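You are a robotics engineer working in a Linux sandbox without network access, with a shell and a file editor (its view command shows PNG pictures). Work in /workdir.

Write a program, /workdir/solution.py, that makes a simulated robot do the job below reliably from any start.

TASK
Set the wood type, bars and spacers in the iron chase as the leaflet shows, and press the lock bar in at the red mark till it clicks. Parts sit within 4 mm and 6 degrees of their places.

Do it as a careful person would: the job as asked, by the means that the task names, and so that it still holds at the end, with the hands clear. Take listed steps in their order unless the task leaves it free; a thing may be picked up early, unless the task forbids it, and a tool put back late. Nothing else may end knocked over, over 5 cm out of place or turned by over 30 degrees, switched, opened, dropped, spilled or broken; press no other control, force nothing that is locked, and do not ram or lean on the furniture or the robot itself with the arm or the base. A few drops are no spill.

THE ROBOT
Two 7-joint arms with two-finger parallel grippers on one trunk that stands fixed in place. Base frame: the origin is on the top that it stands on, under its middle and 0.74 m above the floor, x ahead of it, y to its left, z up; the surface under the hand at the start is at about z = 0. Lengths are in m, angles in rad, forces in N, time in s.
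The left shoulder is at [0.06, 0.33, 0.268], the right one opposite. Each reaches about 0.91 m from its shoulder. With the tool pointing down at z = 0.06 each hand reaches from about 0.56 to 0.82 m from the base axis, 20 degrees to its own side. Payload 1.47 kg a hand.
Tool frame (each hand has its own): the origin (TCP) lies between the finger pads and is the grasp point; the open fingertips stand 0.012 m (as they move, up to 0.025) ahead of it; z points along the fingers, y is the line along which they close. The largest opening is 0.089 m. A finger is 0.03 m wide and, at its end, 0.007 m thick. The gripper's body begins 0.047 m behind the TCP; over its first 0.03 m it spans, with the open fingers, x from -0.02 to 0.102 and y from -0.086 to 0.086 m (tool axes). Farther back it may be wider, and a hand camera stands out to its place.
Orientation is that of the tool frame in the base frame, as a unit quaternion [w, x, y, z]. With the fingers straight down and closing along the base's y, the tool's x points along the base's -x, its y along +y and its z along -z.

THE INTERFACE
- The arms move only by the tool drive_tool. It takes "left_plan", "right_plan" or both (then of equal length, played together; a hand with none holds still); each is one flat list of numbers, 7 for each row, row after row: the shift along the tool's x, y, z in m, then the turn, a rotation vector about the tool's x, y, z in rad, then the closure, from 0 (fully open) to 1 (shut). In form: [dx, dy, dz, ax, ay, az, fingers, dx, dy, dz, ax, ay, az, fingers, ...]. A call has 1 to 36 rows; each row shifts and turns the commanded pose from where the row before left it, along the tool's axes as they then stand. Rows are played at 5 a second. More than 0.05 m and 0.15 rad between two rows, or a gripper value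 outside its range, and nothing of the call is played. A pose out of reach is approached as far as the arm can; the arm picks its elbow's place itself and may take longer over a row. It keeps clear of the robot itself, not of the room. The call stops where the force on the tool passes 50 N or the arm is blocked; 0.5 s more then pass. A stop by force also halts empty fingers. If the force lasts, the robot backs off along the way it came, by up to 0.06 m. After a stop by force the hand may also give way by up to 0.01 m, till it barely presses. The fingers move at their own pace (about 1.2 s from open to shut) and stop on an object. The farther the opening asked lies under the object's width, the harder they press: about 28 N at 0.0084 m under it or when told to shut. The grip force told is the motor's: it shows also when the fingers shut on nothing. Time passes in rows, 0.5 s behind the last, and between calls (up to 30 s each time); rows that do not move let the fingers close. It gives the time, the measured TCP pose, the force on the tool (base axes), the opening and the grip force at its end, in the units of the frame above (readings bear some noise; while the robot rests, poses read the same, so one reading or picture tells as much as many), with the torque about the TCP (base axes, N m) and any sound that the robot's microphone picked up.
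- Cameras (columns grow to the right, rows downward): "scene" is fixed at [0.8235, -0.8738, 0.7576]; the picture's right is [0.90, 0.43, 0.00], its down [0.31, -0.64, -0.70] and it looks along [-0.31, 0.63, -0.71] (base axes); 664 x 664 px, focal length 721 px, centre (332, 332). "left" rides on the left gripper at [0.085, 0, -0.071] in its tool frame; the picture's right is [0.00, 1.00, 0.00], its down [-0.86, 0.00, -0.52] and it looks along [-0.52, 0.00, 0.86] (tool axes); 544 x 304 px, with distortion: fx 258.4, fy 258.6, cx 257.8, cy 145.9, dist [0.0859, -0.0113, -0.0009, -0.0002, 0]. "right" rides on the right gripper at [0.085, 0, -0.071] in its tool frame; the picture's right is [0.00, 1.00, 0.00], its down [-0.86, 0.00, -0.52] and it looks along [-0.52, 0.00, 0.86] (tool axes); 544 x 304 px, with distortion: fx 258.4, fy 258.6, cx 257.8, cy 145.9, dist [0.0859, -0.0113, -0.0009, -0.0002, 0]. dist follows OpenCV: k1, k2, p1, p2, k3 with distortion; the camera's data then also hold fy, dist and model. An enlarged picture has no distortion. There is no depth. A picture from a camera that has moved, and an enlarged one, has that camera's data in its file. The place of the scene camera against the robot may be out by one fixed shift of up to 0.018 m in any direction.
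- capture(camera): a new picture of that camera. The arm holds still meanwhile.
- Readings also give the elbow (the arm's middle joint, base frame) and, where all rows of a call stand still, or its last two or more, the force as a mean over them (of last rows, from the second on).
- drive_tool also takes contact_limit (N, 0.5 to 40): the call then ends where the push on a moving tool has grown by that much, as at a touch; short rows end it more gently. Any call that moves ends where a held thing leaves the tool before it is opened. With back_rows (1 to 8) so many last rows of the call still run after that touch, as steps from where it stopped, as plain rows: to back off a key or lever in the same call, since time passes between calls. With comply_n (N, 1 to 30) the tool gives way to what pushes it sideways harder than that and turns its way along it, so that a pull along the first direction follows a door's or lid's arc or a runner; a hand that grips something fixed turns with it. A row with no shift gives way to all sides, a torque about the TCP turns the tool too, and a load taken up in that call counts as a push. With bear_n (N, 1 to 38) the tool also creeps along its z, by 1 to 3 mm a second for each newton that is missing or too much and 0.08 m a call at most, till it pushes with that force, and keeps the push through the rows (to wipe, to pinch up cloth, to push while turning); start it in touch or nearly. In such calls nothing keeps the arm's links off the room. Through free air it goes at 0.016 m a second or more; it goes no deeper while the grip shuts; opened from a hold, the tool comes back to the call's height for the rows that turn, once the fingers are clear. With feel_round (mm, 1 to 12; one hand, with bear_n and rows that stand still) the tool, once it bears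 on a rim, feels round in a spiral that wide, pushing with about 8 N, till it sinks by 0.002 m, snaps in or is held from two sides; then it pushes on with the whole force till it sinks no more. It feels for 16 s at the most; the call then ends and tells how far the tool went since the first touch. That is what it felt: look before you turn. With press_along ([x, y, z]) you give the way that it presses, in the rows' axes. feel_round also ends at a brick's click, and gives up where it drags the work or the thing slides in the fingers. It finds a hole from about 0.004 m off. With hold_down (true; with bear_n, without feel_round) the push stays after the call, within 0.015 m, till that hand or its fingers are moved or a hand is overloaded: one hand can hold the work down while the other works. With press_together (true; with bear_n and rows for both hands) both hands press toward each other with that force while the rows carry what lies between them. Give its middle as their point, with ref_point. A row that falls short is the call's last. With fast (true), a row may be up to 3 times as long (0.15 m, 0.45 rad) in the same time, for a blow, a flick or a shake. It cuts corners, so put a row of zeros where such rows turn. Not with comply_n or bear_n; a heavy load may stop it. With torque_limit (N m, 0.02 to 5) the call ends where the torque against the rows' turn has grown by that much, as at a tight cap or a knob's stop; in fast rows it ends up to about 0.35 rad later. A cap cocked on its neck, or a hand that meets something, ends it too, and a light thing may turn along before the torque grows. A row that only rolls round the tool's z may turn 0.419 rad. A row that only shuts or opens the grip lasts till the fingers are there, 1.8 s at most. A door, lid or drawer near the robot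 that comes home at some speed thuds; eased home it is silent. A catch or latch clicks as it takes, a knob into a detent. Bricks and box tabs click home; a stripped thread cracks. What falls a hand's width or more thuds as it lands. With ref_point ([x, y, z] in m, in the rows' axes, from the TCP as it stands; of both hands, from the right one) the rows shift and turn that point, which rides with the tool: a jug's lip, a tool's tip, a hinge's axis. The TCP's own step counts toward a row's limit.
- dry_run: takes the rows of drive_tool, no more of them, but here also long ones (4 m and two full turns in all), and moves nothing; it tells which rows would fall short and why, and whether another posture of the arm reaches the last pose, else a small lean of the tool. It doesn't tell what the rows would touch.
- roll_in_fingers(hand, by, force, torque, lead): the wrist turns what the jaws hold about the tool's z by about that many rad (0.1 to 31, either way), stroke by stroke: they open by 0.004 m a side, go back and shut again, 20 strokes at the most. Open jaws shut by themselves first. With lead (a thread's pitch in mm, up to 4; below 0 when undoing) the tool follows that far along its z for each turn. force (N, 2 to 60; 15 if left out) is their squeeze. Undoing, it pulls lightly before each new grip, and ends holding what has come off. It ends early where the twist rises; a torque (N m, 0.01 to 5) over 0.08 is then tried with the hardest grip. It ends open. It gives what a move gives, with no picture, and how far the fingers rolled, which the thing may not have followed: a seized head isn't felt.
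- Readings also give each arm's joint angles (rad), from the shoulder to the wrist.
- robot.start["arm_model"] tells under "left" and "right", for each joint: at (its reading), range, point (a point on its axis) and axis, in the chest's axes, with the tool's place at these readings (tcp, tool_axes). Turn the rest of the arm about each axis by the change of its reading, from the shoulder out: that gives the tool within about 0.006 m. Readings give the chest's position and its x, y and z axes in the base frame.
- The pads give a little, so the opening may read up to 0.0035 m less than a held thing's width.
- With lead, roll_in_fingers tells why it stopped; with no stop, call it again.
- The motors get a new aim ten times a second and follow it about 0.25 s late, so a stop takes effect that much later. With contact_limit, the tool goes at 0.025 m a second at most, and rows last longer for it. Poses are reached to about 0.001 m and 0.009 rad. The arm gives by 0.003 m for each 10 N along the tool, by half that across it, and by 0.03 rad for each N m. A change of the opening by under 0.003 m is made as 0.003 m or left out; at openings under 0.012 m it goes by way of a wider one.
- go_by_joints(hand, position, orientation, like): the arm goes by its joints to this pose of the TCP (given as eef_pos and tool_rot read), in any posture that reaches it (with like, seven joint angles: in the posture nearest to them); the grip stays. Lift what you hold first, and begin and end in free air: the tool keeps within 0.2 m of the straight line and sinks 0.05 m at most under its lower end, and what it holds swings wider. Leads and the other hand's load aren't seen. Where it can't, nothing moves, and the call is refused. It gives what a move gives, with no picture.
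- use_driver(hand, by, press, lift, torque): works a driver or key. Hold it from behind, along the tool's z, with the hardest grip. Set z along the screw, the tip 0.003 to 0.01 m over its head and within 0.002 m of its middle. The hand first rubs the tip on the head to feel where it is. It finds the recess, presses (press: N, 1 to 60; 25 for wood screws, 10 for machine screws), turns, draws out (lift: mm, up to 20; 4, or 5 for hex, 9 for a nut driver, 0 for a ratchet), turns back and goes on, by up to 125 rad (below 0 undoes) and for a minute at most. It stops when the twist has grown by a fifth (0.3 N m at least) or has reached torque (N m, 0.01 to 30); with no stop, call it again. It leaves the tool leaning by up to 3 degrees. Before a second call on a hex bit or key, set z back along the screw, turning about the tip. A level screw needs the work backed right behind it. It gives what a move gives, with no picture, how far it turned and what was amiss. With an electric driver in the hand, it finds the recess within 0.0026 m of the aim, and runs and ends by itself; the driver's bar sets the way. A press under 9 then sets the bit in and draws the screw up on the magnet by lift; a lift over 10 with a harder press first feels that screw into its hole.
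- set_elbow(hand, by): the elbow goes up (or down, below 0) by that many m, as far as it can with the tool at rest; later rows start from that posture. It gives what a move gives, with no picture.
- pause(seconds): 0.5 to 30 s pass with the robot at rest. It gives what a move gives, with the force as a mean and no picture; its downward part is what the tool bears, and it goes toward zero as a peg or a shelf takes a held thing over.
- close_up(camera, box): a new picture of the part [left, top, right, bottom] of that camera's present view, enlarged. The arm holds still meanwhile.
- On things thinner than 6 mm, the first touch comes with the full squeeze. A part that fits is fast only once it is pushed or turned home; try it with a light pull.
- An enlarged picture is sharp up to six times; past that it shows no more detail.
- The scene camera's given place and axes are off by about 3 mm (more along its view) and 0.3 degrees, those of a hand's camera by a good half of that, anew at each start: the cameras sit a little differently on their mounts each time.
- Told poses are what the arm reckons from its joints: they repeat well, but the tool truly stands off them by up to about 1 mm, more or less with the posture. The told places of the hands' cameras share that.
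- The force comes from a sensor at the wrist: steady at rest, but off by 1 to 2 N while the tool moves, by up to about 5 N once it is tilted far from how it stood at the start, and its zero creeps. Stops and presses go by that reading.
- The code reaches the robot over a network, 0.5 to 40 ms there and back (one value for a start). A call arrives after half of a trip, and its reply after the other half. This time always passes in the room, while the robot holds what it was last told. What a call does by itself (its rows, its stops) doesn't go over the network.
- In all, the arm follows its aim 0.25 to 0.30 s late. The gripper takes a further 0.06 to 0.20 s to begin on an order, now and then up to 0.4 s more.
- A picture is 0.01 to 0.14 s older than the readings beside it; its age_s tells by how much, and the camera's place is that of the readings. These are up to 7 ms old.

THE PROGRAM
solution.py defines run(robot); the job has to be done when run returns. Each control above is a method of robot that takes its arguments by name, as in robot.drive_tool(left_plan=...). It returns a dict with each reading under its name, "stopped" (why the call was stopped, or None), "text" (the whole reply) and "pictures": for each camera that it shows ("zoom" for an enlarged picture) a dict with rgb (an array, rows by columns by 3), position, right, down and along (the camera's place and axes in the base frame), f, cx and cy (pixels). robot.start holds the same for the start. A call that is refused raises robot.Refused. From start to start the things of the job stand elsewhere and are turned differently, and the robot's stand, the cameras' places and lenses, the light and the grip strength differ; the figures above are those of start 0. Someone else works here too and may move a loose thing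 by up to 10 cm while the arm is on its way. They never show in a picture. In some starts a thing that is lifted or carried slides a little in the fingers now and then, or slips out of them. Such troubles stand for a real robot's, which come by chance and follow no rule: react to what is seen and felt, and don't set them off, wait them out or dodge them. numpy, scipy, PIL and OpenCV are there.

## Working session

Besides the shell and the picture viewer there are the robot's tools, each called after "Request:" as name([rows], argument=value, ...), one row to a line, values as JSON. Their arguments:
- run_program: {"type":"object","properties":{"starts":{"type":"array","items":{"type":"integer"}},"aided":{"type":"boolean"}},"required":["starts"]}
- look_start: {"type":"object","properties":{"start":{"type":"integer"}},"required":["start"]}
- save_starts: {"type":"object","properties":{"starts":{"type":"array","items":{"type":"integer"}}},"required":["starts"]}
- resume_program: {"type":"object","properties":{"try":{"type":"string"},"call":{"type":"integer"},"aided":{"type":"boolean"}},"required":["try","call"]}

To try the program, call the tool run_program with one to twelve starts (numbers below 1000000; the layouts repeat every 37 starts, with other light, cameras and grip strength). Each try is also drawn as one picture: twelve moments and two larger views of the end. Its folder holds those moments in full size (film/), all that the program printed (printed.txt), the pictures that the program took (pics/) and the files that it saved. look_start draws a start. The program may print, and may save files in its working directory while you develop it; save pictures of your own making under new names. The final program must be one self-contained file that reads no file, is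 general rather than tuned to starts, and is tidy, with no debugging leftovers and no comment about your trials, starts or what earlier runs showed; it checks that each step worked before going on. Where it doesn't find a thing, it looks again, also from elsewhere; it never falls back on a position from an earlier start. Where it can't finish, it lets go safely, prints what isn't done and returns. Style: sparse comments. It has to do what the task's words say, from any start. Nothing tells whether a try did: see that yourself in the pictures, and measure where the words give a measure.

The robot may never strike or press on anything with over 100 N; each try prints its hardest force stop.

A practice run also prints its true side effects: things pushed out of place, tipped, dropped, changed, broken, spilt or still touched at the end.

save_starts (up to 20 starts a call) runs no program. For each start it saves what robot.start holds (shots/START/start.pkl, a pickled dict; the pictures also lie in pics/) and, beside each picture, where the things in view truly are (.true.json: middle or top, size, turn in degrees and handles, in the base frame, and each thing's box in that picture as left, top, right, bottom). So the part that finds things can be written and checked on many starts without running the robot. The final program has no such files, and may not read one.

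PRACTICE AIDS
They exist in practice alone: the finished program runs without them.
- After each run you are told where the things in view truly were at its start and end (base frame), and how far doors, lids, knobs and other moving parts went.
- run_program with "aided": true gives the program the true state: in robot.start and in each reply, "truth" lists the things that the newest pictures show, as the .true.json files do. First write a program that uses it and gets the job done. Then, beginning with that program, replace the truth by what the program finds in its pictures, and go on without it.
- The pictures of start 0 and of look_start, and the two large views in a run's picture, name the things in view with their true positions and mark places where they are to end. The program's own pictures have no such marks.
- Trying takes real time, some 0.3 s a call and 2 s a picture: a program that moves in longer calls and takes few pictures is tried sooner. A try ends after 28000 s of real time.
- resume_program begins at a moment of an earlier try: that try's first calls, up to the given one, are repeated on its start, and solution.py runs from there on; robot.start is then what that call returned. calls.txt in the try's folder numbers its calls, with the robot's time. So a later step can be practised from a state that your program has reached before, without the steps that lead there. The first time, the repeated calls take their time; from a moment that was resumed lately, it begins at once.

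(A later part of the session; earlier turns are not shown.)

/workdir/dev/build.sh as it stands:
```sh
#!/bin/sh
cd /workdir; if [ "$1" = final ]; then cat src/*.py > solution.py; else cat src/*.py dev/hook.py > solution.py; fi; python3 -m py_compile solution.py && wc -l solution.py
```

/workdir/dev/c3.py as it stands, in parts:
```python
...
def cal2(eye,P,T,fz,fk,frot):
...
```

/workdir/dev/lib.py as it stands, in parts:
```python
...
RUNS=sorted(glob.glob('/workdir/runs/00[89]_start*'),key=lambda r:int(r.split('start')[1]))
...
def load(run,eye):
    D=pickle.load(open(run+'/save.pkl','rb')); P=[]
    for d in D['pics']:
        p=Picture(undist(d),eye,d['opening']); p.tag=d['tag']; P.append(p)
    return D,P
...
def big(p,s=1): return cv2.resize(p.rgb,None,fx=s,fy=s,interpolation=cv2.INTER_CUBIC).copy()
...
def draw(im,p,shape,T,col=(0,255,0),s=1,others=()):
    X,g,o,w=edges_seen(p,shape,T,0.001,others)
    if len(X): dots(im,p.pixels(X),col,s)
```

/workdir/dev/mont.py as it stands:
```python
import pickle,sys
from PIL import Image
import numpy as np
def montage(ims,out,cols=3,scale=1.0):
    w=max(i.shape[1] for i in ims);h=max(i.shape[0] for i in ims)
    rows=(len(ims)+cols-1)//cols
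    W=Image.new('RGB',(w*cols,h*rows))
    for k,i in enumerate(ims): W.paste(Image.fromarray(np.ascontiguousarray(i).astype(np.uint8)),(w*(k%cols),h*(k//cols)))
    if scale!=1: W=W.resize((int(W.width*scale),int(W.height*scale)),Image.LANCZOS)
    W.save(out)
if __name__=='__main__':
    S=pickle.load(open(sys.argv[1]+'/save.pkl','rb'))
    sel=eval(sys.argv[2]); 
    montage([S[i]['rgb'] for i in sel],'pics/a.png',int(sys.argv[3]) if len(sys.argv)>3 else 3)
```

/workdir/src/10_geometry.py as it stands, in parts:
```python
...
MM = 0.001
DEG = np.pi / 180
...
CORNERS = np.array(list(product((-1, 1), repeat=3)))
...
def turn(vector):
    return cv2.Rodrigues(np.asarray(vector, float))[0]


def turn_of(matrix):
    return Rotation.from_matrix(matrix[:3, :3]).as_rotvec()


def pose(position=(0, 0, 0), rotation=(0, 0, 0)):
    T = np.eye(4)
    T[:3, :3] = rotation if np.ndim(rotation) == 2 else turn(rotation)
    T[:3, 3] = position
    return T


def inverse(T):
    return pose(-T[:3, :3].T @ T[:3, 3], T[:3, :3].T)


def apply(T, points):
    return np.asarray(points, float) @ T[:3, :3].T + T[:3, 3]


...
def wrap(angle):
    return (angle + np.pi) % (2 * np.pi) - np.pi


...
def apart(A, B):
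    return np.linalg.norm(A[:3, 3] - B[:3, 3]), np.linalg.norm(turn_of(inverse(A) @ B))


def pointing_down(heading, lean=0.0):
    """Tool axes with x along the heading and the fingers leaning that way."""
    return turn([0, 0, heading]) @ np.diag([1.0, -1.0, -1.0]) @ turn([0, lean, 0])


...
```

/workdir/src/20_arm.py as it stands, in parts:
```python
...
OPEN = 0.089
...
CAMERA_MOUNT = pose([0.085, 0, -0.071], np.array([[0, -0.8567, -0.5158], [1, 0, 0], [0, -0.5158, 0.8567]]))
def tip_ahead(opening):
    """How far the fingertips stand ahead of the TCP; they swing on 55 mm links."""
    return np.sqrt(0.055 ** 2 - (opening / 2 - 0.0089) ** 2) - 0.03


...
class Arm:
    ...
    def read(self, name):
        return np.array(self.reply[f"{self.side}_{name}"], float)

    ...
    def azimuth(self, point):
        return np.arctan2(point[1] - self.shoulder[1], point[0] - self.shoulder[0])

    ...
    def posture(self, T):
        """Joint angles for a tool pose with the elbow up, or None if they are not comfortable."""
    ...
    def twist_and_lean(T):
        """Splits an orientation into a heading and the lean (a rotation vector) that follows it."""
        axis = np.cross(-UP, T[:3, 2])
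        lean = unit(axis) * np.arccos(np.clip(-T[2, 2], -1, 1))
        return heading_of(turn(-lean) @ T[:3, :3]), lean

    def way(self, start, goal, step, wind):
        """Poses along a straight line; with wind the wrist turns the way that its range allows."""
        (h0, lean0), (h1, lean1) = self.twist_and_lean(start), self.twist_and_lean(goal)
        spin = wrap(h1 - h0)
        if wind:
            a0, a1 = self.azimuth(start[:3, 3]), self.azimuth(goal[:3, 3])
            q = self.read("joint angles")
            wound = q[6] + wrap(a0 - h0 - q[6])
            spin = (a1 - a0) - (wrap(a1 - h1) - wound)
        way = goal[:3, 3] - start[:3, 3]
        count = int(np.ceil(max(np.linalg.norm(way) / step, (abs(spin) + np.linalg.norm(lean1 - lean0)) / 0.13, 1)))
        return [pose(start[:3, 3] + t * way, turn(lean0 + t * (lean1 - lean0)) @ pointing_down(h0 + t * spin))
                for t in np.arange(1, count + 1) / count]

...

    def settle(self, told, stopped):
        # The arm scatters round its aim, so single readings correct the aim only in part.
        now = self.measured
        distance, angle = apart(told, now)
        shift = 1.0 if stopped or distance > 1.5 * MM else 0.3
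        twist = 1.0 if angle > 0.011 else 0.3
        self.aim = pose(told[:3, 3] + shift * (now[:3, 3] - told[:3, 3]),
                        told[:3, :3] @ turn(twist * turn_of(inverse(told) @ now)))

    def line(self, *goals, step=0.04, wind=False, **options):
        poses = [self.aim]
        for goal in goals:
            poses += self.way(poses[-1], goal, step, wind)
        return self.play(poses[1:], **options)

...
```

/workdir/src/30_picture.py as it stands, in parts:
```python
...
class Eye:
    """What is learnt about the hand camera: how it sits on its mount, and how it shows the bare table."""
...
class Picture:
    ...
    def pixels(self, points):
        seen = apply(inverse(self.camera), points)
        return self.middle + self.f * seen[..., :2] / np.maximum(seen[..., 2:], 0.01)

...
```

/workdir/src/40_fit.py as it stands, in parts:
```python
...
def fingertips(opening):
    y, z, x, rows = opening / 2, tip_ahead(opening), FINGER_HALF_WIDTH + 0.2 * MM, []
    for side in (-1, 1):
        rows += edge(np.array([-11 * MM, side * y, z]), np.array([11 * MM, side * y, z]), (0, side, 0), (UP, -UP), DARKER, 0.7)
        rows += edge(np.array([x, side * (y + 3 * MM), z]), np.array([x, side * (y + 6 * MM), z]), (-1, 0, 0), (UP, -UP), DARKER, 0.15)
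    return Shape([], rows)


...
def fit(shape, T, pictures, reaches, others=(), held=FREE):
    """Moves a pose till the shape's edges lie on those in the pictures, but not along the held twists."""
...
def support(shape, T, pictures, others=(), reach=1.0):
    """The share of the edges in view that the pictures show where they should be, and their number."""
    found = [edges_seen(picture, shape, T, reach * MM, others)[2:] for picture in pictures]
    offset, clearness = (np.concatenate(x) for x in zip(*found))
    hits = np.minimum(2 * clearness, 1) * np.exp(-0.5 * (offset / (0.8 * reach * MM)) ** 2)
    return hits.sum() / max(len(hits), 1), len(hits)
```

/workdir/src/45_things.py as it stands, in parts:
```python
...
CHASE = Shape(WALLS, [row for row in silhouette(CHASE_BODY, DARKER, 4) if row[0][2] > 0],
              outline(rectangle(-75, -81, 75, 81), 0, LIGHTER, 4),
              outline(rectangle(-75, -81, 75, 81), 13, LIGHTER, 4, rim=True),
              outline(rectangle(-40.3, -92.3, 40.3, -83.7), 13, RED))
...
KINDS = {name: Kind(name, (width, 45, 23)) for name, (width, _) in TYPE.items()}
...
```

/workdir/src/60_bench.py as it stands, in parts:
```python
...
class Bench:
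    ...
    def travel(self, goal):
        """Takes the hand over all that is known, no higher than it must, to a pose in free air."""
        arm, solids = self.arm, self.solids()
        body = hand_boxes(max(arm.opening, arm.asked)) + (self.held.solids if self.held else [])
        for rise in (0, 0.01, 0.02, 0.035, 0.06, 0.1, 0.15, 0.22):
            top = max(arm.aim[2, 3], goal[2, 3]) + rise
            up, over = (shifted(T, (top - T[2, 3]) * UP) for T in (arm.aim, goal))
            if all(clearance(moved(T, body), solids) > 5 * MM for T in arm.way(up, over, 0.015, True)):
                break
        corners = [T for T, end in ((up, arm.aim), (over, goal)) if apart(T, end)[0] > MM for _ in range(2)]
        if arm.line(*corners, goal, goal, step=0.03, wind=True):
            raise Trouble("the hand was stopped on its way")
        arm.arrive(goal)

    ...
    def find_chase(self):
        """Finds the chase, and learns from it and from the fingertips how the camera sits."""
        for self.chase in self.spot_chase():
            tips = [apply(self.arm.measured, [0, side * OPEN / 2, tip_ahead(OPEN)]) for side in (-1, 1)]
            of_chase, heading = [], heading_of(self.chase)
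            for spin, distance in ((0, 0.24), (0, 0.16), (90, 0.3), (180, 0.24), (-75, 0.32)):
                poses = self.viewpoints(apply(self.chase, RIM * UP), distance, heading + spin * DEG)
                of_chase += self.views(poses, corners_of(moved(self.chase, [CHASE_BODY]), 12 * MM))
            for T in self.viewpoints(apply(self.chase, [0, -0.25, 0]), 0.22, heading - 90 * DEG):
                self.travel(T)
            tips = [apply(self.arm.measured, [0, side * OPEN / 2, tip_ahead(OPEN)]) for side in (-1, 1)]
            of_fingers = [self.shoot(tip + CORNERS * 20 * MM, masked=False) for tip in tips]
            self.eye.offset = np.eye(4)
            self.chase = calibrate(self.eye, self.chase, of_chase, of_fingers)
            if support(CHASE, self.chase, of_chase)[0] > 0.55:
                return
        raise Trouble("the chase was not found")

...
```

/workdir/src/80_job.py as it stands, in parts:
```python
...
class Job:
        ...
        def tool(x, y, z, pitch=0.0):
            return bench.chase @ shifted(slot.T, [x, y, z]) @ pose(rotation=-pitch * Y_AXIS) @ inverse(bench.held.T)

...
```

```bash
cd /workdir; python3 - <<'E'
p='src/20_arm.py'; s=open(p).read()
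a=s.index("    def way(self"); b=s.index("    def settle(self")
s=s[:a]+'''    def winding(self, T, q):
        """How far the wrist is wound at a pose, given joint angles near it."""
        near = 0.0 if q is None else q[6]
        return near + wrap(self.azimuth(T[:3, 3]) - self.twist_and_lean(T)[0] - near)

    def way(self, start, goal, step, wind=False):
        """Poses along a straight line; with wind the wrist turns the way that its range allows."""
        (h0, lean0), (h1, lean1) = self.twist_and_lean(start), self.twist_and_lean(goal)
        spin = wrap(h1 - h0)
        if wind:
            swing = self.azimuth(goal[:3, 3]) - self.azimuth(start[:3, 3])
            spin = swing - self.winding(goal, self.posture(goal)) + self.winding(start, self.read("joint angles"))
        way = goal[:3, 3] - start[:3, 3]
        count = int(np.ceil(max(np.linalg.norm(way) / step, (abs(spin) + np.linalg.norm(lean1 - lean0)) / 0.13, 1)))
        return [pose(start[:3, 3] + t * way, turn(lean0 + t * (lean1 - lean0)) @ pointing_down(h0 + t * spin))
                for t in np.arange(1, count + 1) / count]

    def play(self, poses, **options):
        """Drives through the poses; tells whether a call was stopped."""
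        closure = float(np.clip(1 - self.asked / OPEN, 0, 1))
        while poses:
            poses = self.way(self.aim, poses[0], 0.045) + poses[1:]
            chunk, poses, plan = poses[:36], poses[36:], []
            for before, after in zip([self.aim] + chunk, chunk):
                row = inverse(before) @ after
                plan += [*row[:3, 3], *turn_of(row), closure]
            self.reply = self.robot.drive_tool(**{f"{self.side}_plan": [float(x) for x in plan]}, **options)
            stopped = bool(self.reply["stopped"])
            self.settle(chunk[-1], stopped)
            if stopped:
                return True
        return False

'''+s[b:]
s=s.replace('''    def line(self, *goals, step=0.04, wind=False, **options):
        poses = [self.aim]
        for goal in goals:
            poses += self.way(poses[-1], goal, step, wind)
''','''    def line(self, *goals, step=0.04, **options):
        poses = [self.aim]
        for goal in goals:
            poses += self.way(poses[-1], goal, step)
''')
open(p,'w').write(s)
p='src/60_bench.py'; s=open(p).read()
s=s.replace('''        corners = [T for T, end in ((up, arm.aim), (over, goal)) if apart(T, end)[0] > MM for _ in range(2)]
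        if arm.line(*corners, goal, goal, step=0.03, wind=True):
''','''        rising = arm.way(arm.aim, up, 0.03) + [up] if top > arm.aim[2, 3] + MM else []
        sinking = [over] + arm.way(over, goal, 0.03) if top > goal[2, 3] + MM else []
        if arm.play(rising + arm.way(up, over, 0.03, True) + sinking + [goal]):
''')
s=s.replace('''            tips = [apply(self.arm.measured, [0, side * OPEN / 2, tip_ahead(OPEN)]) for side in (-1, 1)]
            of_chase''','''            of_chase''')
open(p,'w').write(s)
E
dev/build.sh
```

```text
1431 solution.py
```

Request:
run_program(starts=[0])

```text
start 0: the program ran to its end; ended at 135 s after 74 calls; force stops 0; side effects: forme is still touched; picture: runs/012_start0/film.png
truly, at the start (base frame, m): furniture bar middle [0.331, -0.178, 0.018], turned -45.0 degrees; blank spacer middle [0.696, -0.371, 0.018], turned -145.0 degrees; poster letter o middle [0.811, -0.46, 0.021], turned -123.0 degrees; poster letter p middle [0.442, -0.162, 0.021], turned 179.0 degrees; poster letter e middle [0.375, -0.059, 0.021], turned -102.0 degrees; poster letter n middle [0.769, -0.525, 0.021], turned -48.0 degrees; blank spacer middle [0.703, -0.454, 0.018], turned -39.0 degrees; furniture bar middle [0.656, -0.503, 0.018], turned -45.0 degrees; poster letter s middle [0.506, -0.129, 0.021], turned 88.0 degrees; poster letter t middle [0.645, -0.423, 0.021], turned 84.0 degrees; poster letter u middle [0.435, -0.077, 0.021], turned -41.0 degrees; poster letter d middle [0.757, -0.4, 0.021], turned -42.0 degrees; poster letter i middle [0.298, -0.034, 0.021], turned 137.0 degrees; poster letter o middle [0.368, -0.139, 0.021], turned -168.0 degrees; furniture bar middle [0.315, -0.244, 0.018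], turned 131.0 degrees; lock bar middle [0.608, -0.553, 0.02], turned -62.0 degrees
truly, at the end (base frame, m): furniture bar middle [0.331, -0.178, 0.018], turned -45.0 degrees; blank spacer middle [0.494, -0.251, 0.049], turned -45.0 degrees; poster letter o middle [0.811, -0.46, 0.021], turned -123.0 degrees; poster letter p middle [0.442, -0.162, 0.021], turned 179.0 degrees; poster letter e middle [0.375, -0.059, 0.021], turned -102.0 degrees; poster letter n middle [0.769, -0.525, 0.021], turned -48.0 degrees; blank spacer middle [0.703, -0.454, 0.018], turned -39.0 degrees; furniture bar middle [0.656, -0.503, 0.018], turned -45.0 degrees; poster letter s middle [0.506, -0.129, 0.021], turned 88.0 degrees; poster letter t middle [0.645, -0.423, 0.021], turned 84.0 degrees; poster letter u middle [0.435, -0.077, 0.021], turned -41.0 degrees; poster letter d middle [0.757, -0.4, 0.021], turned -42.0 degrees; poster letter i middle [0.298, -0.034, 0.021], turned 137.0 degrees; poster letter o middle [0.368, -0.139, 0.021], turned -168.0 degrees; furniture bar middle [0.57, -0.264, 0.023], turned 135.0 degrees; lock bar middle [0.608, -0.553, 0.02], turned -62.0 degrees
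Not done: the spacer has slid in the fingers.
```

```bash
cd /workdir; cat runs/012_start0/log.txt; ls runs/012_start0/pics | grep png | tr '\n' ' '
```

```text
      #14 go_by_joints {'hand': 'right'} STOP None [] [0.4, 0.2, -0.1]
#18 chase [ 518.  -314.8   13.1] -44.98 eye [-1.7 -1.1  7.2] [ 0.  -0.   0.3]
#34 survey 27 lock(231,-106,6 t0 0.68) bar(231,-37,4 t5 0.89) N(326,27,7 t0 0.72) O(310,103,6 t0 0.86) spacer(373,-84,24 t7 0.67) spacer(335,-40,9 t6 0.56) spacer(277,-3,15 t9 0.59) spacer(362,-1,16 t8 0.60) D(229,108,7 t0 0.85) T(166,12,7 t0 0.80) spacer(165,85,3 t0 0.87) spacer(229,30,3 t2 0.89) spacer(146,-55,20 t5 0.53) spacer(208,-74,6 t18 0.54) bar(-193,-95,6 t3 0.83) bar(-228,-37,6 t0 0.81) P(-162,53,7 t0 0.77) S(-140,121,7 t0 0.85) U(-227,108,7 t0 0.78) spacer(-187,124,6 t5 0.63) spacer(-92,122,4 t0 0.51) spacer(-117,73,14 t10 0.52) E(-281,79,7 t0 0.81) O(-230,17,7 t0 0.77) I(-354,42,7 t0 0.81) spacer(-272,-16,9 t8 0.54) spacer(-317,-86,19 t3 0.49)
#38 t=73 SLOT 0 bar(-194,-95,4 t0 0.85) loose 27 q [ 0.7 -1.1 -0.1  3.1 -0.4  1.2  1.6]
   #44 picked open 34.0 width 16.0 read 16.0 lean 0 hold [-0.2  0.  23.3]
   #46 held [ 0.8 -0.1 -2.4] [-0.  0.  0.] 0.85
   #46 follow True [ 0.5 -1.   0. ] [-0.   0.   0.3] 0.66 183
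      #51 drive_tool {'contact_limit': 4.0} STOP stopped in row 5 (right hand): the force on the tool changed by as much as was asked; the commanded pose now lies on the row's line, as far along as the tool got [] [2.2, -2.0, 0.9]
   #53 released [  0.9 -11.4   0.6] [ 0.1 -0.5  0. ]
   #59 pushed [0.9 1.2 0. ] [0. 0. 0.] opening 60.0
   #61 follow True [ 0.1 -0.1  0. ] [-0.  0. -0.] 0.83 299
   #61 inspect ba(-0.8,-0.2,0.4|0.87)
#66 t=121 SLOT 1 spacer(164,84,4 t0 0.79) loose 27 q [ 0.3  1.  -0.7  0.9  0.3  1.4  1.6]
   #72 picked open 63.0 width 45.0 read 44.8 lean 0 hold [-6.3  0.  22.5]
   #74 held [7.5 0.1 6.5] [ 0.2  4.8 -0.2] 0.83
   #74 follow True [-0.3 -0.1  0. ] [-0.   0.   0.1] 0.84 125
   #74 lower TROUBLE the spacer has slid in the fingers
real 128 s
000_left.png 000_right.png 000_scene.png 004_zoom.png 006_zoom.png 009_zoom.png 011_zoom.png 014_zoom.png 019_zoom.png 022_zoom.png 023_zoom.png 026_zoom.png 028_zoom.png 031_zoom.png 033_zoom.png 036_zoom.png 038_zoom.png 041_zoom.png 043_zoom.png 046_zoom.png 048_zoom.png 050_zoom.png 058_zoom.png 077_zoom.png 081_zoom.png 083_zoom.png 086_zoom.png 093_zoom.png 
```

```bash
cd /workdir; cat >> dev/lib.py <<'E'
def rundir(r): return sorted(glob.glob('/workdir/runs/%s*'%r))[-1]
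def rec(run):
    run=rundir(run); start,R=pickle.load(open(run+'/rec.pkl','rb')); eye=Eye(); S={int(f[-7:-4]):pickle.load(open(f,'rb')) for f in sorted(glob.glob(run+'/state_*.pkl'))}
    if S: eye.offset,eye.white=S[min(S)]['eye']
    P={}; op=OPEN
    for i,(n,k,r) in enumerate(R,1):
        if 'right_grip_width' in r: op=r['right_grip_width']
        if n=='close_up' and k['camera']=='right': P[i]=Picture(r['pictures']['zoom'],eye,op)
    return R,P,S
def wire(im,p,boxes,col,s=1):
    for T,h in boxes:
        c=p.pixels(apply(T,CORNERS*h))
        for i in range(8):
            for b in (1,2,4):
                if i&b==0: cv2.line(im,tuple(((c[i]+.5)*s*16-8).astype(int)),tuple(((c[i|b]+.5)*s*16-8).astype(int)),col,1,cv2.LINE_AA,4)
E
cat > dev/h1.py <<'E'
from lib import *
R,P,S=rec('012'); ims=[]
for n,name,hold in ((46,'bar',[-0.2,0,23.3]),(74,'spacer',[-6.3,0,22.5])):
    p=P[n]; k=KINDS[name]; T0=p.tool@pose(np.array(hold)*MM,np.diag([1.,-1,-1]))
    roll=np.r_[0,0,0,p.tool[:3,0]][None]
    T=fit(k.shape,T0,[p],(3,2,1.5,1,.8,.6,.6),held=roll)
    a=big(p,2); ims.append(a.copy()); draw(a,p,k.shape,T0,(0,255,0),2); draw(a,p,k.shape,T,(255,0,0),2); ims.append(a)
montage([i[:,250:850] for i in ims],'pics/a.png',2)
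E
python3 dev/h1.py
```

```text
(no output)
```

View /workdir/pics/a.png

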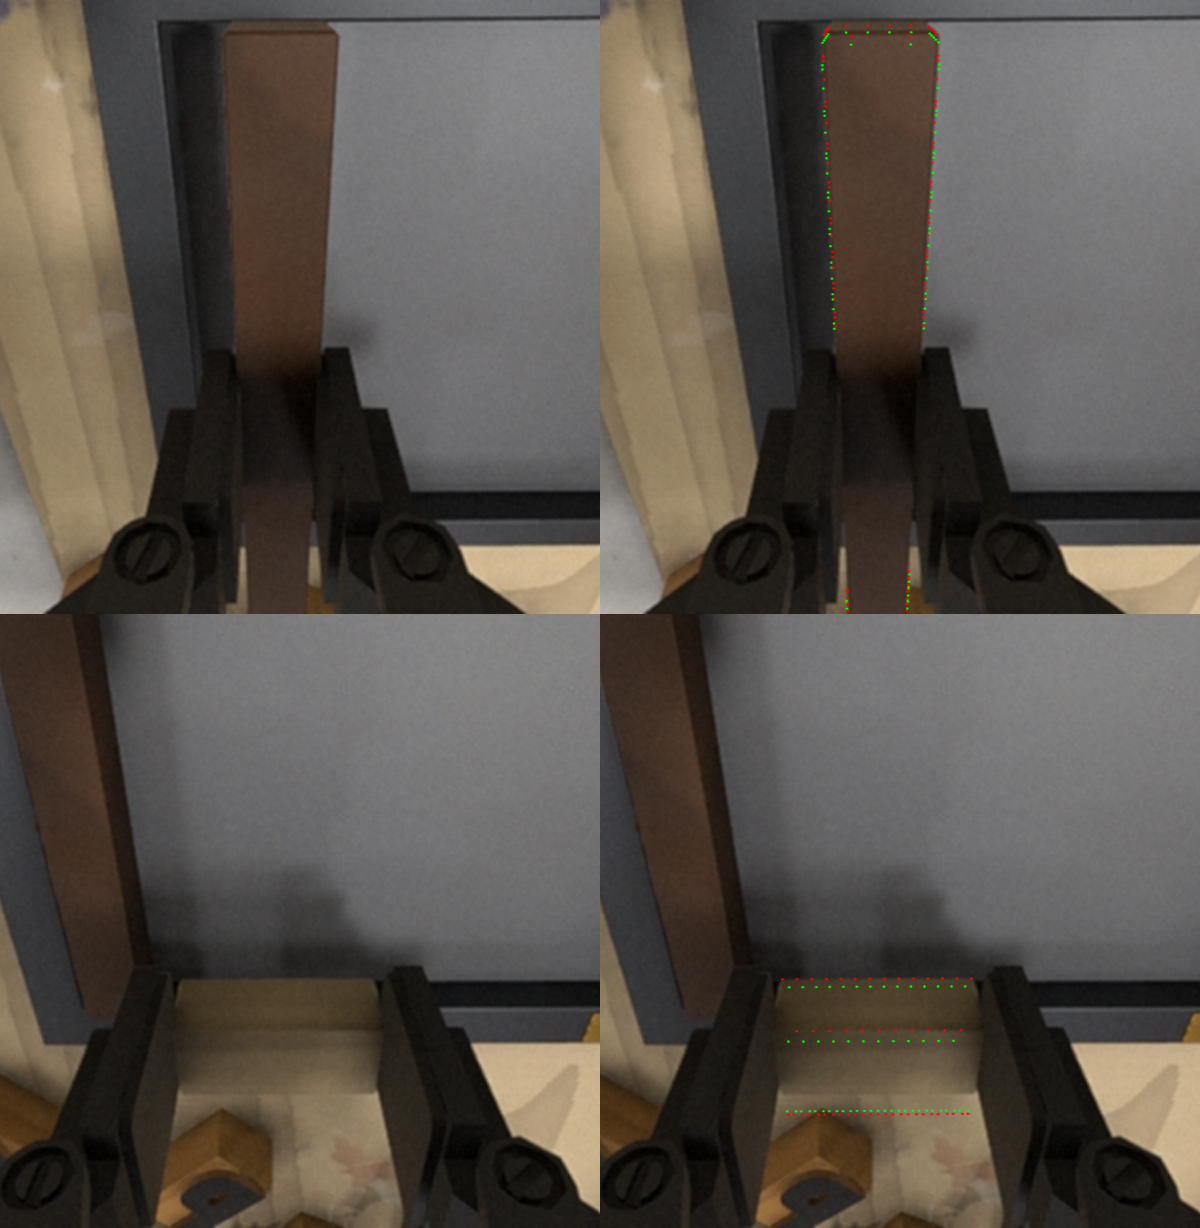

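```bash
cd /workdir; cat > dev/h2.py <<'E'
from lib import *
R,P,S=rec('012'); cal=pickle.load(open('dev/cal2.pkl','rb')); C,off=cal[RUNS[0]]
print('old',C[:3,3]*1e3,off[:3,3]*1e3,turn_of(off)/DEG)
p=P[74]; print('true hold',apply(inverse(p.tool),[0.494,-0.251,0.049])*1e3, p.tool[:3,3], R[72][2]['right_eef_pos'])
print(sorted(P)); ims=[]
s=S[min(S)]
for n in (5,7,9,11,15):
    if n in P:
        p=P[n]; a=big(p,1); draw(a,p,CHASE,s['c0']); ims.append(a); print(n,p.origin,p.tool[:3,2],'%.2f %d'%support(CHASE,s['c0'],[p]))
for n in (17,18):
    p=P[n]; p.fingers=[]; a=big(p,1); draw(a,p,fingertips(p.opening),p.tool); ims.append(a)
n=68; p=P[n]; a=big(p); ims.append(a)
montage(ims,'pics/a.png',3)
E
python3 dev/h2.py
```

```text
old [ 517.98 -314.85   13.24] [-1.69 -1.02  7.2 ] [ 0.02 -0.06  0.28]
true hold [-7.21 -0.8  26.87] [ 0.5  -0.26  0.08] [0.4996, -0.257, 0.0738]
[3, 5, 7, 9, 11, 15, 17, 18, 20, 22, 24, 26, 28, 30, 32, 34, 36, 38, 40, 46, 61, 64, 66, 68, 74]
5 [ 0.59 -0.39  0.24] [-0.  0. -1.] 0.90 351
7 [ 0.56 -0.36  0.17] [-0.  0. -1.] 0.80 262
9 [ 0.6  -0.23  0.3 ] [-0.01  0.   -1.  ] 0.85 354
11 [ 0.45 -0.25  0.24] [ 0. -0. -1.] 0.86 342
15 [ 0.46 -0.43  0.31] [-0. -0. -1.] 0.90 354
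```

View /workdir/pics/a.png

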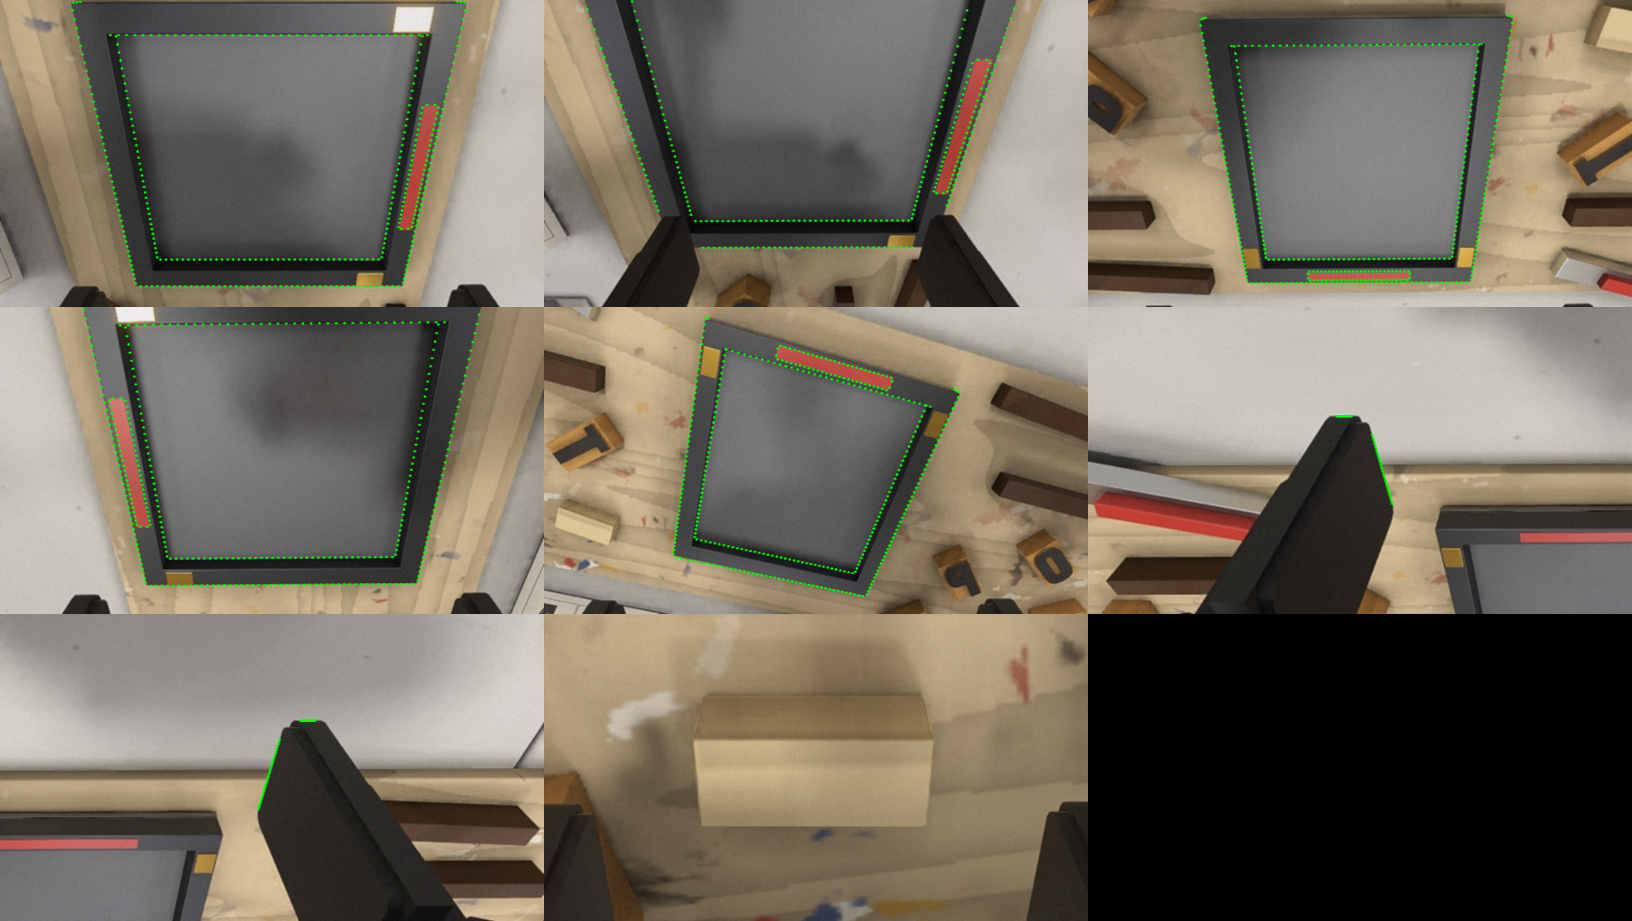

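```bash
cd /workdir; cat > dev/h3.py <<'E'
from lib import *
R,P,S=rec('012')
def meas(r): return pose(r['right_eef_pos'],Rotation.from_quat(np.roll(r['right_tool_rot'],-1)).as_matrix())
for n,p in P.items():
    i=n-2
    while 'right_eef_pos' not in R[i][2]: i-=1
    D=inverse(meas(R[i][2]))@p.tool; print(n,D[:3,3]*1e3,turn_of(D)/DEG,R[n-1][2]['pictures']['zoom']['age_s'],R[i][0])
for i in range(66,74):
    n,k,r=R[i]
    if 'right_eef_pos' in r: print(i+1,np.array(r['right_eef_pos'])*1e3,r['right_grip_width'],r['right_contact_force'],len(k['right_plan'])//7,r['clock'])
E
python3 dev/h3.py
```

```text
3 [-0.33 -0.23 -2.04] [ 0.09 -0.2   0.11] 0.031 drive_tool
5 [-0.8   0.38 -2.27] [-0.09 -0.14  0.06] 0.039 drive_tool
7 [-0.89  0.41 -2.  ] [-0.1  -0.15  0.08] 0.048 drive_tool
9 [-0.29 -1.04 -1.84] [ 0.13 -0.16  0.1 ] 0.022 drive_tool
11 [ 0.59 -0.51 -2.11] [ 0.12 -0.03  0.06] 0.03 drive_tool
15 [ 0.04  0.52 -1.96] [-0.15 -0.05  0.03] 0.017 go_by_joints
17 [ 0.4   0.52 -1.9 ] [-0.   -0.02  0.1 ] 0.026 drive_tool
18 [ 0.4   0.52 -1.91] [ 0.01 -0.03  0.1 ] 0.032 drive_tool
20 [ 0.04 -0.41 -2.17] [-0.02 -0.14  0.11] 0.046 drive_tool
22 [-0.06 -0.52 -2.07] [-0.02 -0.12  0.07] 0.028 drive_tool
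24 [-0.22  0.33 -2.38] [-0.14 -0.2  -0.03] 0.016 drive_tool
26 [-0.23  0.21 -2.27] [-0.13 -0.19  0.08] 0.025 drive_tool
28 [-0.14  0.5  -2.1 ] [-0.1  -0.22  0.03] 0.039 drive_tool
30 [ 0.18  0.77 -2.42] [-0.11 -0.18  0.08] 0.048 drive_tool
32 [-0.54  0.13 -1.95] [-0.07 -0.26 -0.03] 0.033 drive_tool
34 [-0.15  0.09 -2.18] [-0.01 -0.2   0.03] 0.042 drive_tool
36 [-0.46  0.61 -2.04] [-0.07 -0.24  0.04] 0.024 drive_tool
38 [-0.14  0.4  -2.41] [-0.09 -0.17  0.03] 0.033 drive_tool
40 [-0.95  0.4  -2.01] [-0.01 -0.19  0.04] 0.024 drive_tool
46 [-0.67  0.66 -2.03] [-0.09 -0.1   0.06] 0.036 drive_tool
61 [ 0.96 -0.39 -2.1 ] [-0.02 -0.03  0.01] 0.023 drive_tool
64 [ 0.56  1.17 -1.97] [-0.14 -0.03 -0.01] 0.018 drive_tool
66 [ 0.04  0.71 -2.31] [ 0.03 -0.11 -0.02] 0.027 drive_tool
68 [ 0.33  0.7  -1.93] [0.03 0.02 0.12] 0.016 drive_tool
74 [-0.75  0.47 -1.99] [-0.03 -0.07 -0.02] 0.04 drive_tool
67 [ 688.  -375.3   78.6] 0.0628 [0.4, 0.1, 0.3] 13 124.5
69 [ 688.7 -374.9   68.6] 0.0628 [0.4, 0.0, 0.3] 1 125.3
70 [ 688.5 -374.5   39.1] 0.0628 [0.3, -0.3, 0.3] 11 128.1
71 [ 688.5 -374.5   39.2] 0.0448 [0.2, -0.2, 0.4] 1 129.2
72 [ 688.6 -374.6   68.1] 0.0448 [-0.1, -0.2, -0.2] 4 130.6
73 [ 499.6 -257.    73.8] 0.0448 [0.1, -0.2, -0.1] 17 134.5
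```

```bash
cd /workdir; cat > dev/h4.py <<'E'
from lib import *
cal=pickle.load(open('dev/cal2.pkl','rb'))
for s in range(8):
    st=pickle.load(open(f'shots/{s}/start.pkl','rb'))
    out=[]
    for side in ('left','right'):
        M=pose(st[side+'_eef_pos'],Rotation.from_quat(np.roll(st[side+'_tool_rot'],-1)).as_matrix()); p=Picture(st['pictures'][side],Eye(),OPEN); D=inverse(M)@p.tool
        out+=[D[:3,3]*1e3,turn_of(D)/DEG]
    print(s,*out)
print(st['pictures']['right']['position'],st['pictures']['right']['along'].tolist(),st['right_tool_rot'],st['right_eef_pos'])
for run in RUNS:
    eye=Eye(); D,P=load(run,eye); A=[];b=[];A2=[];b2=[]
    for d,p in zip(D['pics'],P):
        M=d['tool']; E=inverse(M)@p.told
        # told = M @ mount + base-frame shift
        A.append(np.c_[np.eye(3),M[:3,:3].T]); b.append(E[:3,3]-CAMERA_MOUNT[:3,3]); A2.append(np.c_[np.eye(3),M[:3,:3].T]); b2.append(turn_of(inverse(M)@p.tool))
    x,res=np.linalg.lstsq(np.vstack(A),np.concatenate(b),rcond=None)[:2]; y,res2=np.linalg.lstsq(np.vstack(A2),np.concatenate(b2),rcond=None)[:2]
    print(run[-7:],'tool',x[:3]*1e3,'base',x[3:]*1e3,'rms %.2f'%(np.sqrt(res[0]/len(b)/3)*1e3),'| rot',y[:3]/DEG,y[3:]/DEG,'%.3f'%(np.sqrt(res2[0]/len(b)/3)/DEG),'| chase z %.1f'%(cal[run][0][2,3]*1e3),CAMERA_MOUNT[:3,:3]@cal[run][1][:3,3]*1e3)
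E
python3 dev/h4.py; cat runs/00[2-7]_start0/printed.txt | cut -c1-200 | grep -v "^left\|^right\|^chest\|^clock" | head -70
```

```text
0 [-0.33  0.79  0.36] [ 0.02 -0.03  0.06] [ 0.88 -0.02 -2.11] [ 0.02 -0.06  0.03]
1 [-0.96 -0.08  0.42] [-0.04 -0.05  0.02] [-0.04  0.63 -1.85] [-0.08 -0.03  0.06]
2 [-0.3   0.77  0.47] [ 0.07 -0.08  0.03] [ 0.71 -0.14 -1.61] [ 0.05 -0.07 -0.02]
3 [0.79 0.56 0.27] [-0.01 -0.09  0.02] [-0.2  -0.82 -2.77] [-0.02 -0.08 -0.  ]
4 [ 0.52 -0.5   0.31] [-0.03 -0.06  0.03] [-0.74 -0.56 -1.77] [0.03 0.   0.02]
5 [ 0.37 -1.17  0.54] [ 0.02 -0.11 -0.03] [-0.6  -0.19 -2.21] [ 0.07 -0.12 -0.03]
6 [-0.17 -0.8   0.29] [-0.1  -0.14  0.06] [-0.48  0.42 -2.42] [-0.06 -0.15  0.03]
7 [-0.1   0.54  0.21] [ 0.11 -0.21  0.13] [ 0.08 -0.38 -2.19] [ 0.08 -0.26  0.05]
[ 0.29 -0.49  0.42] [0.5197, -0.0017, -0.8544] [0.0, 0.0, 1.0, 0.0] [0.3742, -0.4854, 0.3464]
_start0 tool [ 0.15  0.03 -0.33] base [-0.63  0.15  1.51] rms 0.24 | rot [-0.02 -0.1  -0.01] [ 0.03  0.09 -0.06] 0.046 | chase z 13.2 [-2.84 -1.69  6.69]
_start1 tool [0.08 0.03 0.39] base [0.02 0.75 2.29] rms 0.17 | rot [-0.01 -0.1  -0.07] [ 0.07  0.09 -0.08] 0.039 | chase z 13.9 [ 1.16 -0.52  2.4 ]
_start3 tool [0.11 0.05 0.39] base [-0.37 -0.95  2.86] rms 0.15 | rot [-0.01 -0.07 -0.05] [ 0.03 -0.01 -0.05] 0.039 | chase z 14.6 [ 1.64  0.73 -0.7 ]
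_start4 tool [0.06 0.1  0.36] base [ 0.54 -0.43  2.21] rms 0.24 | rot [ 0.   -0.08  0.09] [0.03 0.02 0.07] 0.042 | chase z 14.0 [0.25 1.63 3.16]
_start6 tool [0.12 0.03 0.1 ] base [0.77 0.54 2.29] rms 0.15 | rot [ 0.01 -0.08  0.02] [ 0.07 -0.02 -0.  ] 0.045 | chase z 14.1 [2.14 0.34 3.64]
_start7 tool [ 0.08 -0.01  0.14] base [-0.59 -0.41  1.8 ] rms 0.22 | rot [ 0.03 -0.08 -0.18] [-0.   -0.14 -0.25] 0.036 | chase z 13.7 [-1.06 -0.67  0.97]
_start8 tool [ 0.01  0.05 -0.05] base [ 0.63 -0.21  1.59] rms 0.19 | rot [ 0.01 -0.06 -0.06] [ 0.02  0.06 -0.09] 0.046 | chase z 13.8 [ 2.29  0.69 -1.35]
start10 tool [ 0.18 -0.02  0.03] base [0.92 0.35 2.53] rms 0.19 | rot [ 0.   -0.09 -0.02] [ 0.06 -0.02  0.06] 0.052 | chase z 14.7 [ 1.23 -0.03  2.32]
start12 tool [ 0.87 -0.04  0.82] base [0.1  0.59 1.81] rms 0.21 | rot [ 0.01 -0.07 -0.16] [ 0.04 -0.03  0.01] 0.044 | chase z 13.2 [-2.26  2.46  2.87]
start16 tool [ 0.13  0.11 -0.07] base [-0.56 -0.32  1.9 ] rms 0.16 | rot [-0.02 -0.11  0.06] [ 0.02 -0.07  0.07] 0.044 | chase z 13.6 [ 1.57  1.42 -3.64]
start17 tool [ 0.22  0.14 -0.1 ] base [ 0.56 -0.67  1.8 ] rms 0.31 | rot [ 0.04 -0.09 -0.14] [ 0.03 -0.01 -0.13] 0.055 | chase z 13.6 [1.52 0.41 1.22]
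dict_keys(['stopped', 'text', 'clock', 'left_eef_pos', 'left_tool_rot', 'left_contact_force', 'left_torque', 'left_grip_width', 'left_finger_force', 'left_joint angles', 'left_elbow', 'right_eef_pos',
[{'name': 'furniture bar', 'centre': [0.331, -0.178, 0.018], 'size': [0.148, 0.016, 0.017], 'yaw': -45.0, 'tilt': 0, 'foot_top_z': [0.009, 0.026]}, {'name': 'blank spacer', 'centre': [0.696, -0.371, 0
{'left': {'at': [0.6929, 0.3351, 0.14032, 1.51704, -0.04782, 1.29207, -2.30279], 'range': [[-3.05433, 3.05433], [-2.02458, 2.05949], [-3.05433, 3.05433], [-0.05236, 3.15905], [-3.05433, 3.05433], [-1.
1.54 times; it has an f, cx and cy of its own (664, 664, 3) {'position': array([ 0.8235, -0.8738,  0.7576]), 'right': array([0.9007, 0.4345, 0.    ]), 'down': array([ 0.3092, -0.641 , -0.7025]), 'alon
2.84 times; it has an f, cx and cy of its own (664, 664, 3) {'position': array([ 0.8235, -0.8738,  0.7576]), 'right': array([0.9007, 0.4345, 0.    ]), 'down': array([ 0.3092, -0.641 , -0.7025]), 'alon
2.72 times; it has an f, cx and cy of its own (664, 664, 3) {'position': array([ 0.8235, -0.8738,  0.7576]), 'right': array([0.9007, 0.4345, 0.    ]), 'down': array([ 0.3092, -0.641 , -0.7025]), 'alon
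5.53 times; it has an f, cx and cy of its own (664, 664, 3) {'position': array([ 0.8235, -0.8738,  0.7576]), 'right': array([0.9007, 0.4345, 0.    ]), 'down': array([ 0.3092, -0.641 , -0.7025]), 'alon
5.53 times; it has an f, cx and cy of its own (664, 664, 3) {'position': array([ 0.8235, -0.8738,  0.7576]), 'right': array([0.9007, 0.4345, 0.    ]), 'down': array([ 0.3092, -0.641 , -0.7025]), 'alon
5.53 times; it has an f, cx and cy of its own (664, 664, 3) {'position': array([ 0.8235, -0.8738,  0.7576]), 'right': array([0.9007, 0.4345, 0.    ]), 'down': array([ 0.3092, -0.641 , -0.7025]), 'alon
5.53 times; it has an f, cx and cy of its own (664, 664, 3) {'position': array([ 0.8235, -0.8738,  0.7576]), 'right': array([0.9007, 0.4345, 0.    ]), 'down': array([ 0.3092, -0.641 , -0.7025]), 'alon
6.38 times; it has an f, cx and cy of its own (664, 664, 3) {'position': array([ 0.8235, -0.8738,  0.7576]), 'right': array([0.9007, 0.4345, 0.    ]), 'down': array([ 0.3092, -0.641 , -0.7025]), 'alon
5.11 times; it has an f, cx and cy of its own (664, 664, 3) {'position': array([ 0.8235, -0.8738,  0.7576]), 'right': array([0.9007, 0.4345, 0.    ]), 'down': array([ 0.3092, -0.641 , -0.7025]), 'alon
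3.32 times; it has an f, cx and cy of its own (664, 664, 3) {'position': array([ 0.8235, -0.8738,  0.7576]), 'right': array([0.9007, 0.4345, 0.    ]), 'down': array([ 0.3092, -0.641 , -0.7025]), 'alon
/workdir/runs/003_start0 ['.link', 'solution.py', 'printed.txt', 'pics']
taken ['stopped', 'text', 'taken', 'truth', 'pictures']
1.73 times; it has an f, cx and cy of its own (307, 544, 3)
2.51 times; it has an f, cx and cy of its own (307, 544, 3)
blank spacer [ 0.7013 -0.336   0.1535] [-0.204  0.969  0.759  1.028 -1.054  1.681  2.22 ] None
poster letter o [ 0.7268 -0.3549  0.1543] [ 0.016  1.236  0.66   0.428 -1.082  1.847  2.086] None
poster letter p [ 0.4474 -0.1259  0.156 ] [-0.262  0.559  1.115  1.854 -0.733  1.616  2.855] None
poster letter e [ 0.3822 -0.0232  0.1558] [ 0.103  0.585  0.983  1.735 -0.611  1.655  3.014] None
poster letter n [ 0.6844 -0.3738  0.1552] [ 0.033  1.204  0.293  0.403 -0.653  1.944  2.334] None
blank spacer [ 0.7093 -0.4177  0.1522] [-0.134  0.852  0.323  1.091 -0.768  1.454  2.023] None
furniture bar [ 0.6621 -0.4667  0.1546] [-0.274  0.641  0.321  1.44  -0.757  1.286  2.039] None
poster letter s [ 0.5145 -0.0938  0.1546] [ 0.213  0.599  0.572  1.529 -0.614  1.597  2.667] None
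poster letter t [ 0.6506 -0.3875  0.1559] [-0.173  0.621  0.365  1.464 -0.738  1.367  2.155] None
poster letter u [ 0.4411 -0.0415  0.1562] [ 0.286  0.541  0.646  1.628 -0.546  1.606  2.82 ] None
poster letter d [ 0.6697 -0.2661  0.1549] [ 0.185  1.182  0.297  0.436 -0.602  1.974  2.454] None
poster letter i [0.3038 0.0027 0.155 ] [ 0.36   0.407  0.784  1.852 -0.398  1.56   3.049] None
poster letter o [ 0.3758 -0.1035  0.156 ] [ 0.14   0.22   0.695  2.04  -0.405  1.435  2.758] None
lock bar [ 0.6149 -0.5175  0.1548] [-0.365  0.487  0.271  1.676 -0.737  1.148  1.99 ] None
[ 0.5335 -0.2843  0.2157] [-0.049  0.431  0.367  1.536 -0.391  1.698  2.731]
[ 0.4649 -0.354   0.1979] [-0.312 -0.183  0.243  2.323  0.052  0.997  2.251]
[ 0.4839 -0.2864  0.2164] [-0.112 -0.311  0.375  2.492 -0.532  0.735  1.407]
[ 0.5567 -0.3559  0.1989] [-0.168  0.117  0.119  1.988 -0.012  1.035  0.745]
[ 0.484  -0.336   0.2155] [ 0.012 -0.332 -0.176  2.538  0.607  0.691 -1.382]
[ 0.5558 -0.2632  0.1983] [ 0.049  0.131  0.089  1.972 -0.014  1.042 -0.639]
0 [ 0.3494 -0.5498  0.0354] [ 0.3498 -0.5501  0.0119] 0.0888 [-0.1 -0.2  0.8] stopped in row 10 (right hand): the force on the tool changed by as much as was asked; the commanded pose now lies on the 
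stopped in row 10 (right hand): the force on the tool changed by as much as was asked; the commanded pose now lies on the row's line, as far along as the tool got
0.2 [ 0.3492 -0.55    0.0346] [ 0.3496 -0.5502  0.0181] 0.0708 [ 0.  -0.5  0.6] stopped in row 8 (right hand): the force on the tool changed by as much as was asked; the commanded pose now lies on the
0.4 [ 0.3503 -0.5496  0.0347] [ 0.3508 -0.5499  0.022 ] 0.0528 [0.7 0.1 0.8] stopped in row 6 (right hand): the force on the tool changed by as much as was asked; the commanded pose now lies on the ro
0.5 [ 0.3488 -0.5496  0.0349] [ 0.349  -0.5496  0.0234] 0.044 [-0.3  0.1  1. ] stopped in row 6 (right hand): the force on the tool changed by as much as was asked; the commanded pose now lies on the 
0.6 [ 0.35   -0.5496  0.0341] [ 0.3504 -0.5498  0.0239] 0.036 [ 0.4 -0.2  0.4] stopped in row 5 (right hand): the force on the tool changed by as much as was asked; the commanded pose now lies on the 
0.7 [ 0.3495 -0.5507  0.0349] [ 0.3499 -0.5504  0.0246] 0.0268 [0.3 0.  0.6] stopped in row 5 (right hand): the force on the tool changed by as much as was asked; the commanded pose now lies on the ro
0.8 [ 0.3493 -0.5501  0.0347] [ 0.35   -0.5499  0.025 ] 0.018 [0.2 0.1 0.2] stopped in row 5 (right hand): the force on the tool changed by as much as was asked; the commanded pose now lies on the row
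1.0 [ 0.3499 -0.5504  0.0341] [ 0.3498 -0.5506  0.0242] 0.0 [ 0.3 -0.1  0.6] stopped in row 5 (right hand): the force on the tool changed by as much as was asked; the commanded pose now lies on the ro
[ 0.6945 -0.3513  0.2548] [-0.679  0.539  0.777  1.456 -0.202  1.103  2.419]
[ 0.5899 -0.243   0.2524] [-0.78   0.098  0.915  1.967  0.103  0.909  2.426]
[ 0.4832 -0.1379  0.2521] [-0.66  -0.363  0.956  2.239  0.518  0.935  2.384]
[0, 0] [ 0.5177 -0.3139  0.0387] 0.0092 [0.2 0.1 0.7] stopped in row 16 (r
[0.04, 0.04] [ 0.5743 -0.3153  0.0388] 0.0092 [ 0.2 -0.2  0.5] stopped in row 16 (r
[0, 0.089] [ 0.5811 -0.252   0.0515] 0.0096 [-0.1  0.   0.7] stopped in row 9 (ri
[0.083, 0] [ 0.5777 -0.3726  0.0516] 0.0096 [-0.2 -0.2  0.7] stopped in row 9 (ri
[-0.083, 0] [ 0.4598 -0.2555  0.0517] 0.0092 [0.1 0.  0.6] stopped in row 9 (ri
[0, -0.089] [ 0.4548 -0.3782  0.0516] 0.0092 [0.3 0.3 0.5] stopped in row 9 (ri
[0, -0.108] [ 0.4418 -0.3914  0.0436] 0.0092 [-0.1  0.   0.4] stopped in row 12 (r
[0.105, 0.0] [ 0.5923 -0.3895  0.0335] 0.0096 [ 0.1 -0.1  0.6] stopped in row 17 (r
poster letter t [ 0.64   -0.4674  0.0803] [-0.436  0.604  0.246  1.658 -0.176  0.906  1.553]
poster letter t [ 0.6896 -0.4278  0.081 ] [-0.494  0.78   0.471  1.426 -0.382  1.025  0.161]
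poster letter t [ 0.6486 -0.378   0.0809] [-0.71   0.738  0.791  1.665 -0.611  1.002 -1.176]
lock bar [ 0.6298 -0.5926  0.0794] [-0.648  0.714  0.283  1.487 -0.222  0.976  0.777]
lock bar [ 0.6471 -0.5319  0.0793] [-0.759  0.757  0.571  1.51  -0.456  1.014 -0.56 ]
lock bar [ 0.5869 -0.5125  0.0797] [-1.101  0.695  0.906  1.819 -0.661  0.965 -1.967]
small moves
0 [ 0.212   0.0724 -0.3997] [0. 0. 0.] [0.5166, -0.3148, 0.0798]
0 [0. 0. 0.] [0. 0. 0.] [0.5166, -0.3148, 0.0798]
0.0003 [0.0707 0.0707 0.0003] [0. 0. 0.] [0.5166, -0.3149, 0.0798]
0.0003 [0.7781 0.4946 0.002 ] [0. 0. 0.] [0.5168, -0.3158, 0.0798]
0.0003 [-0.0707 -0.0707 -0.0003] [0. 0. 0.] [0.5168, -0.3157, 0.0798]
-0.0003 [0. 0. 0.] [0. 0. 0.] [0.5168, -0.3157, 0.0798]
```

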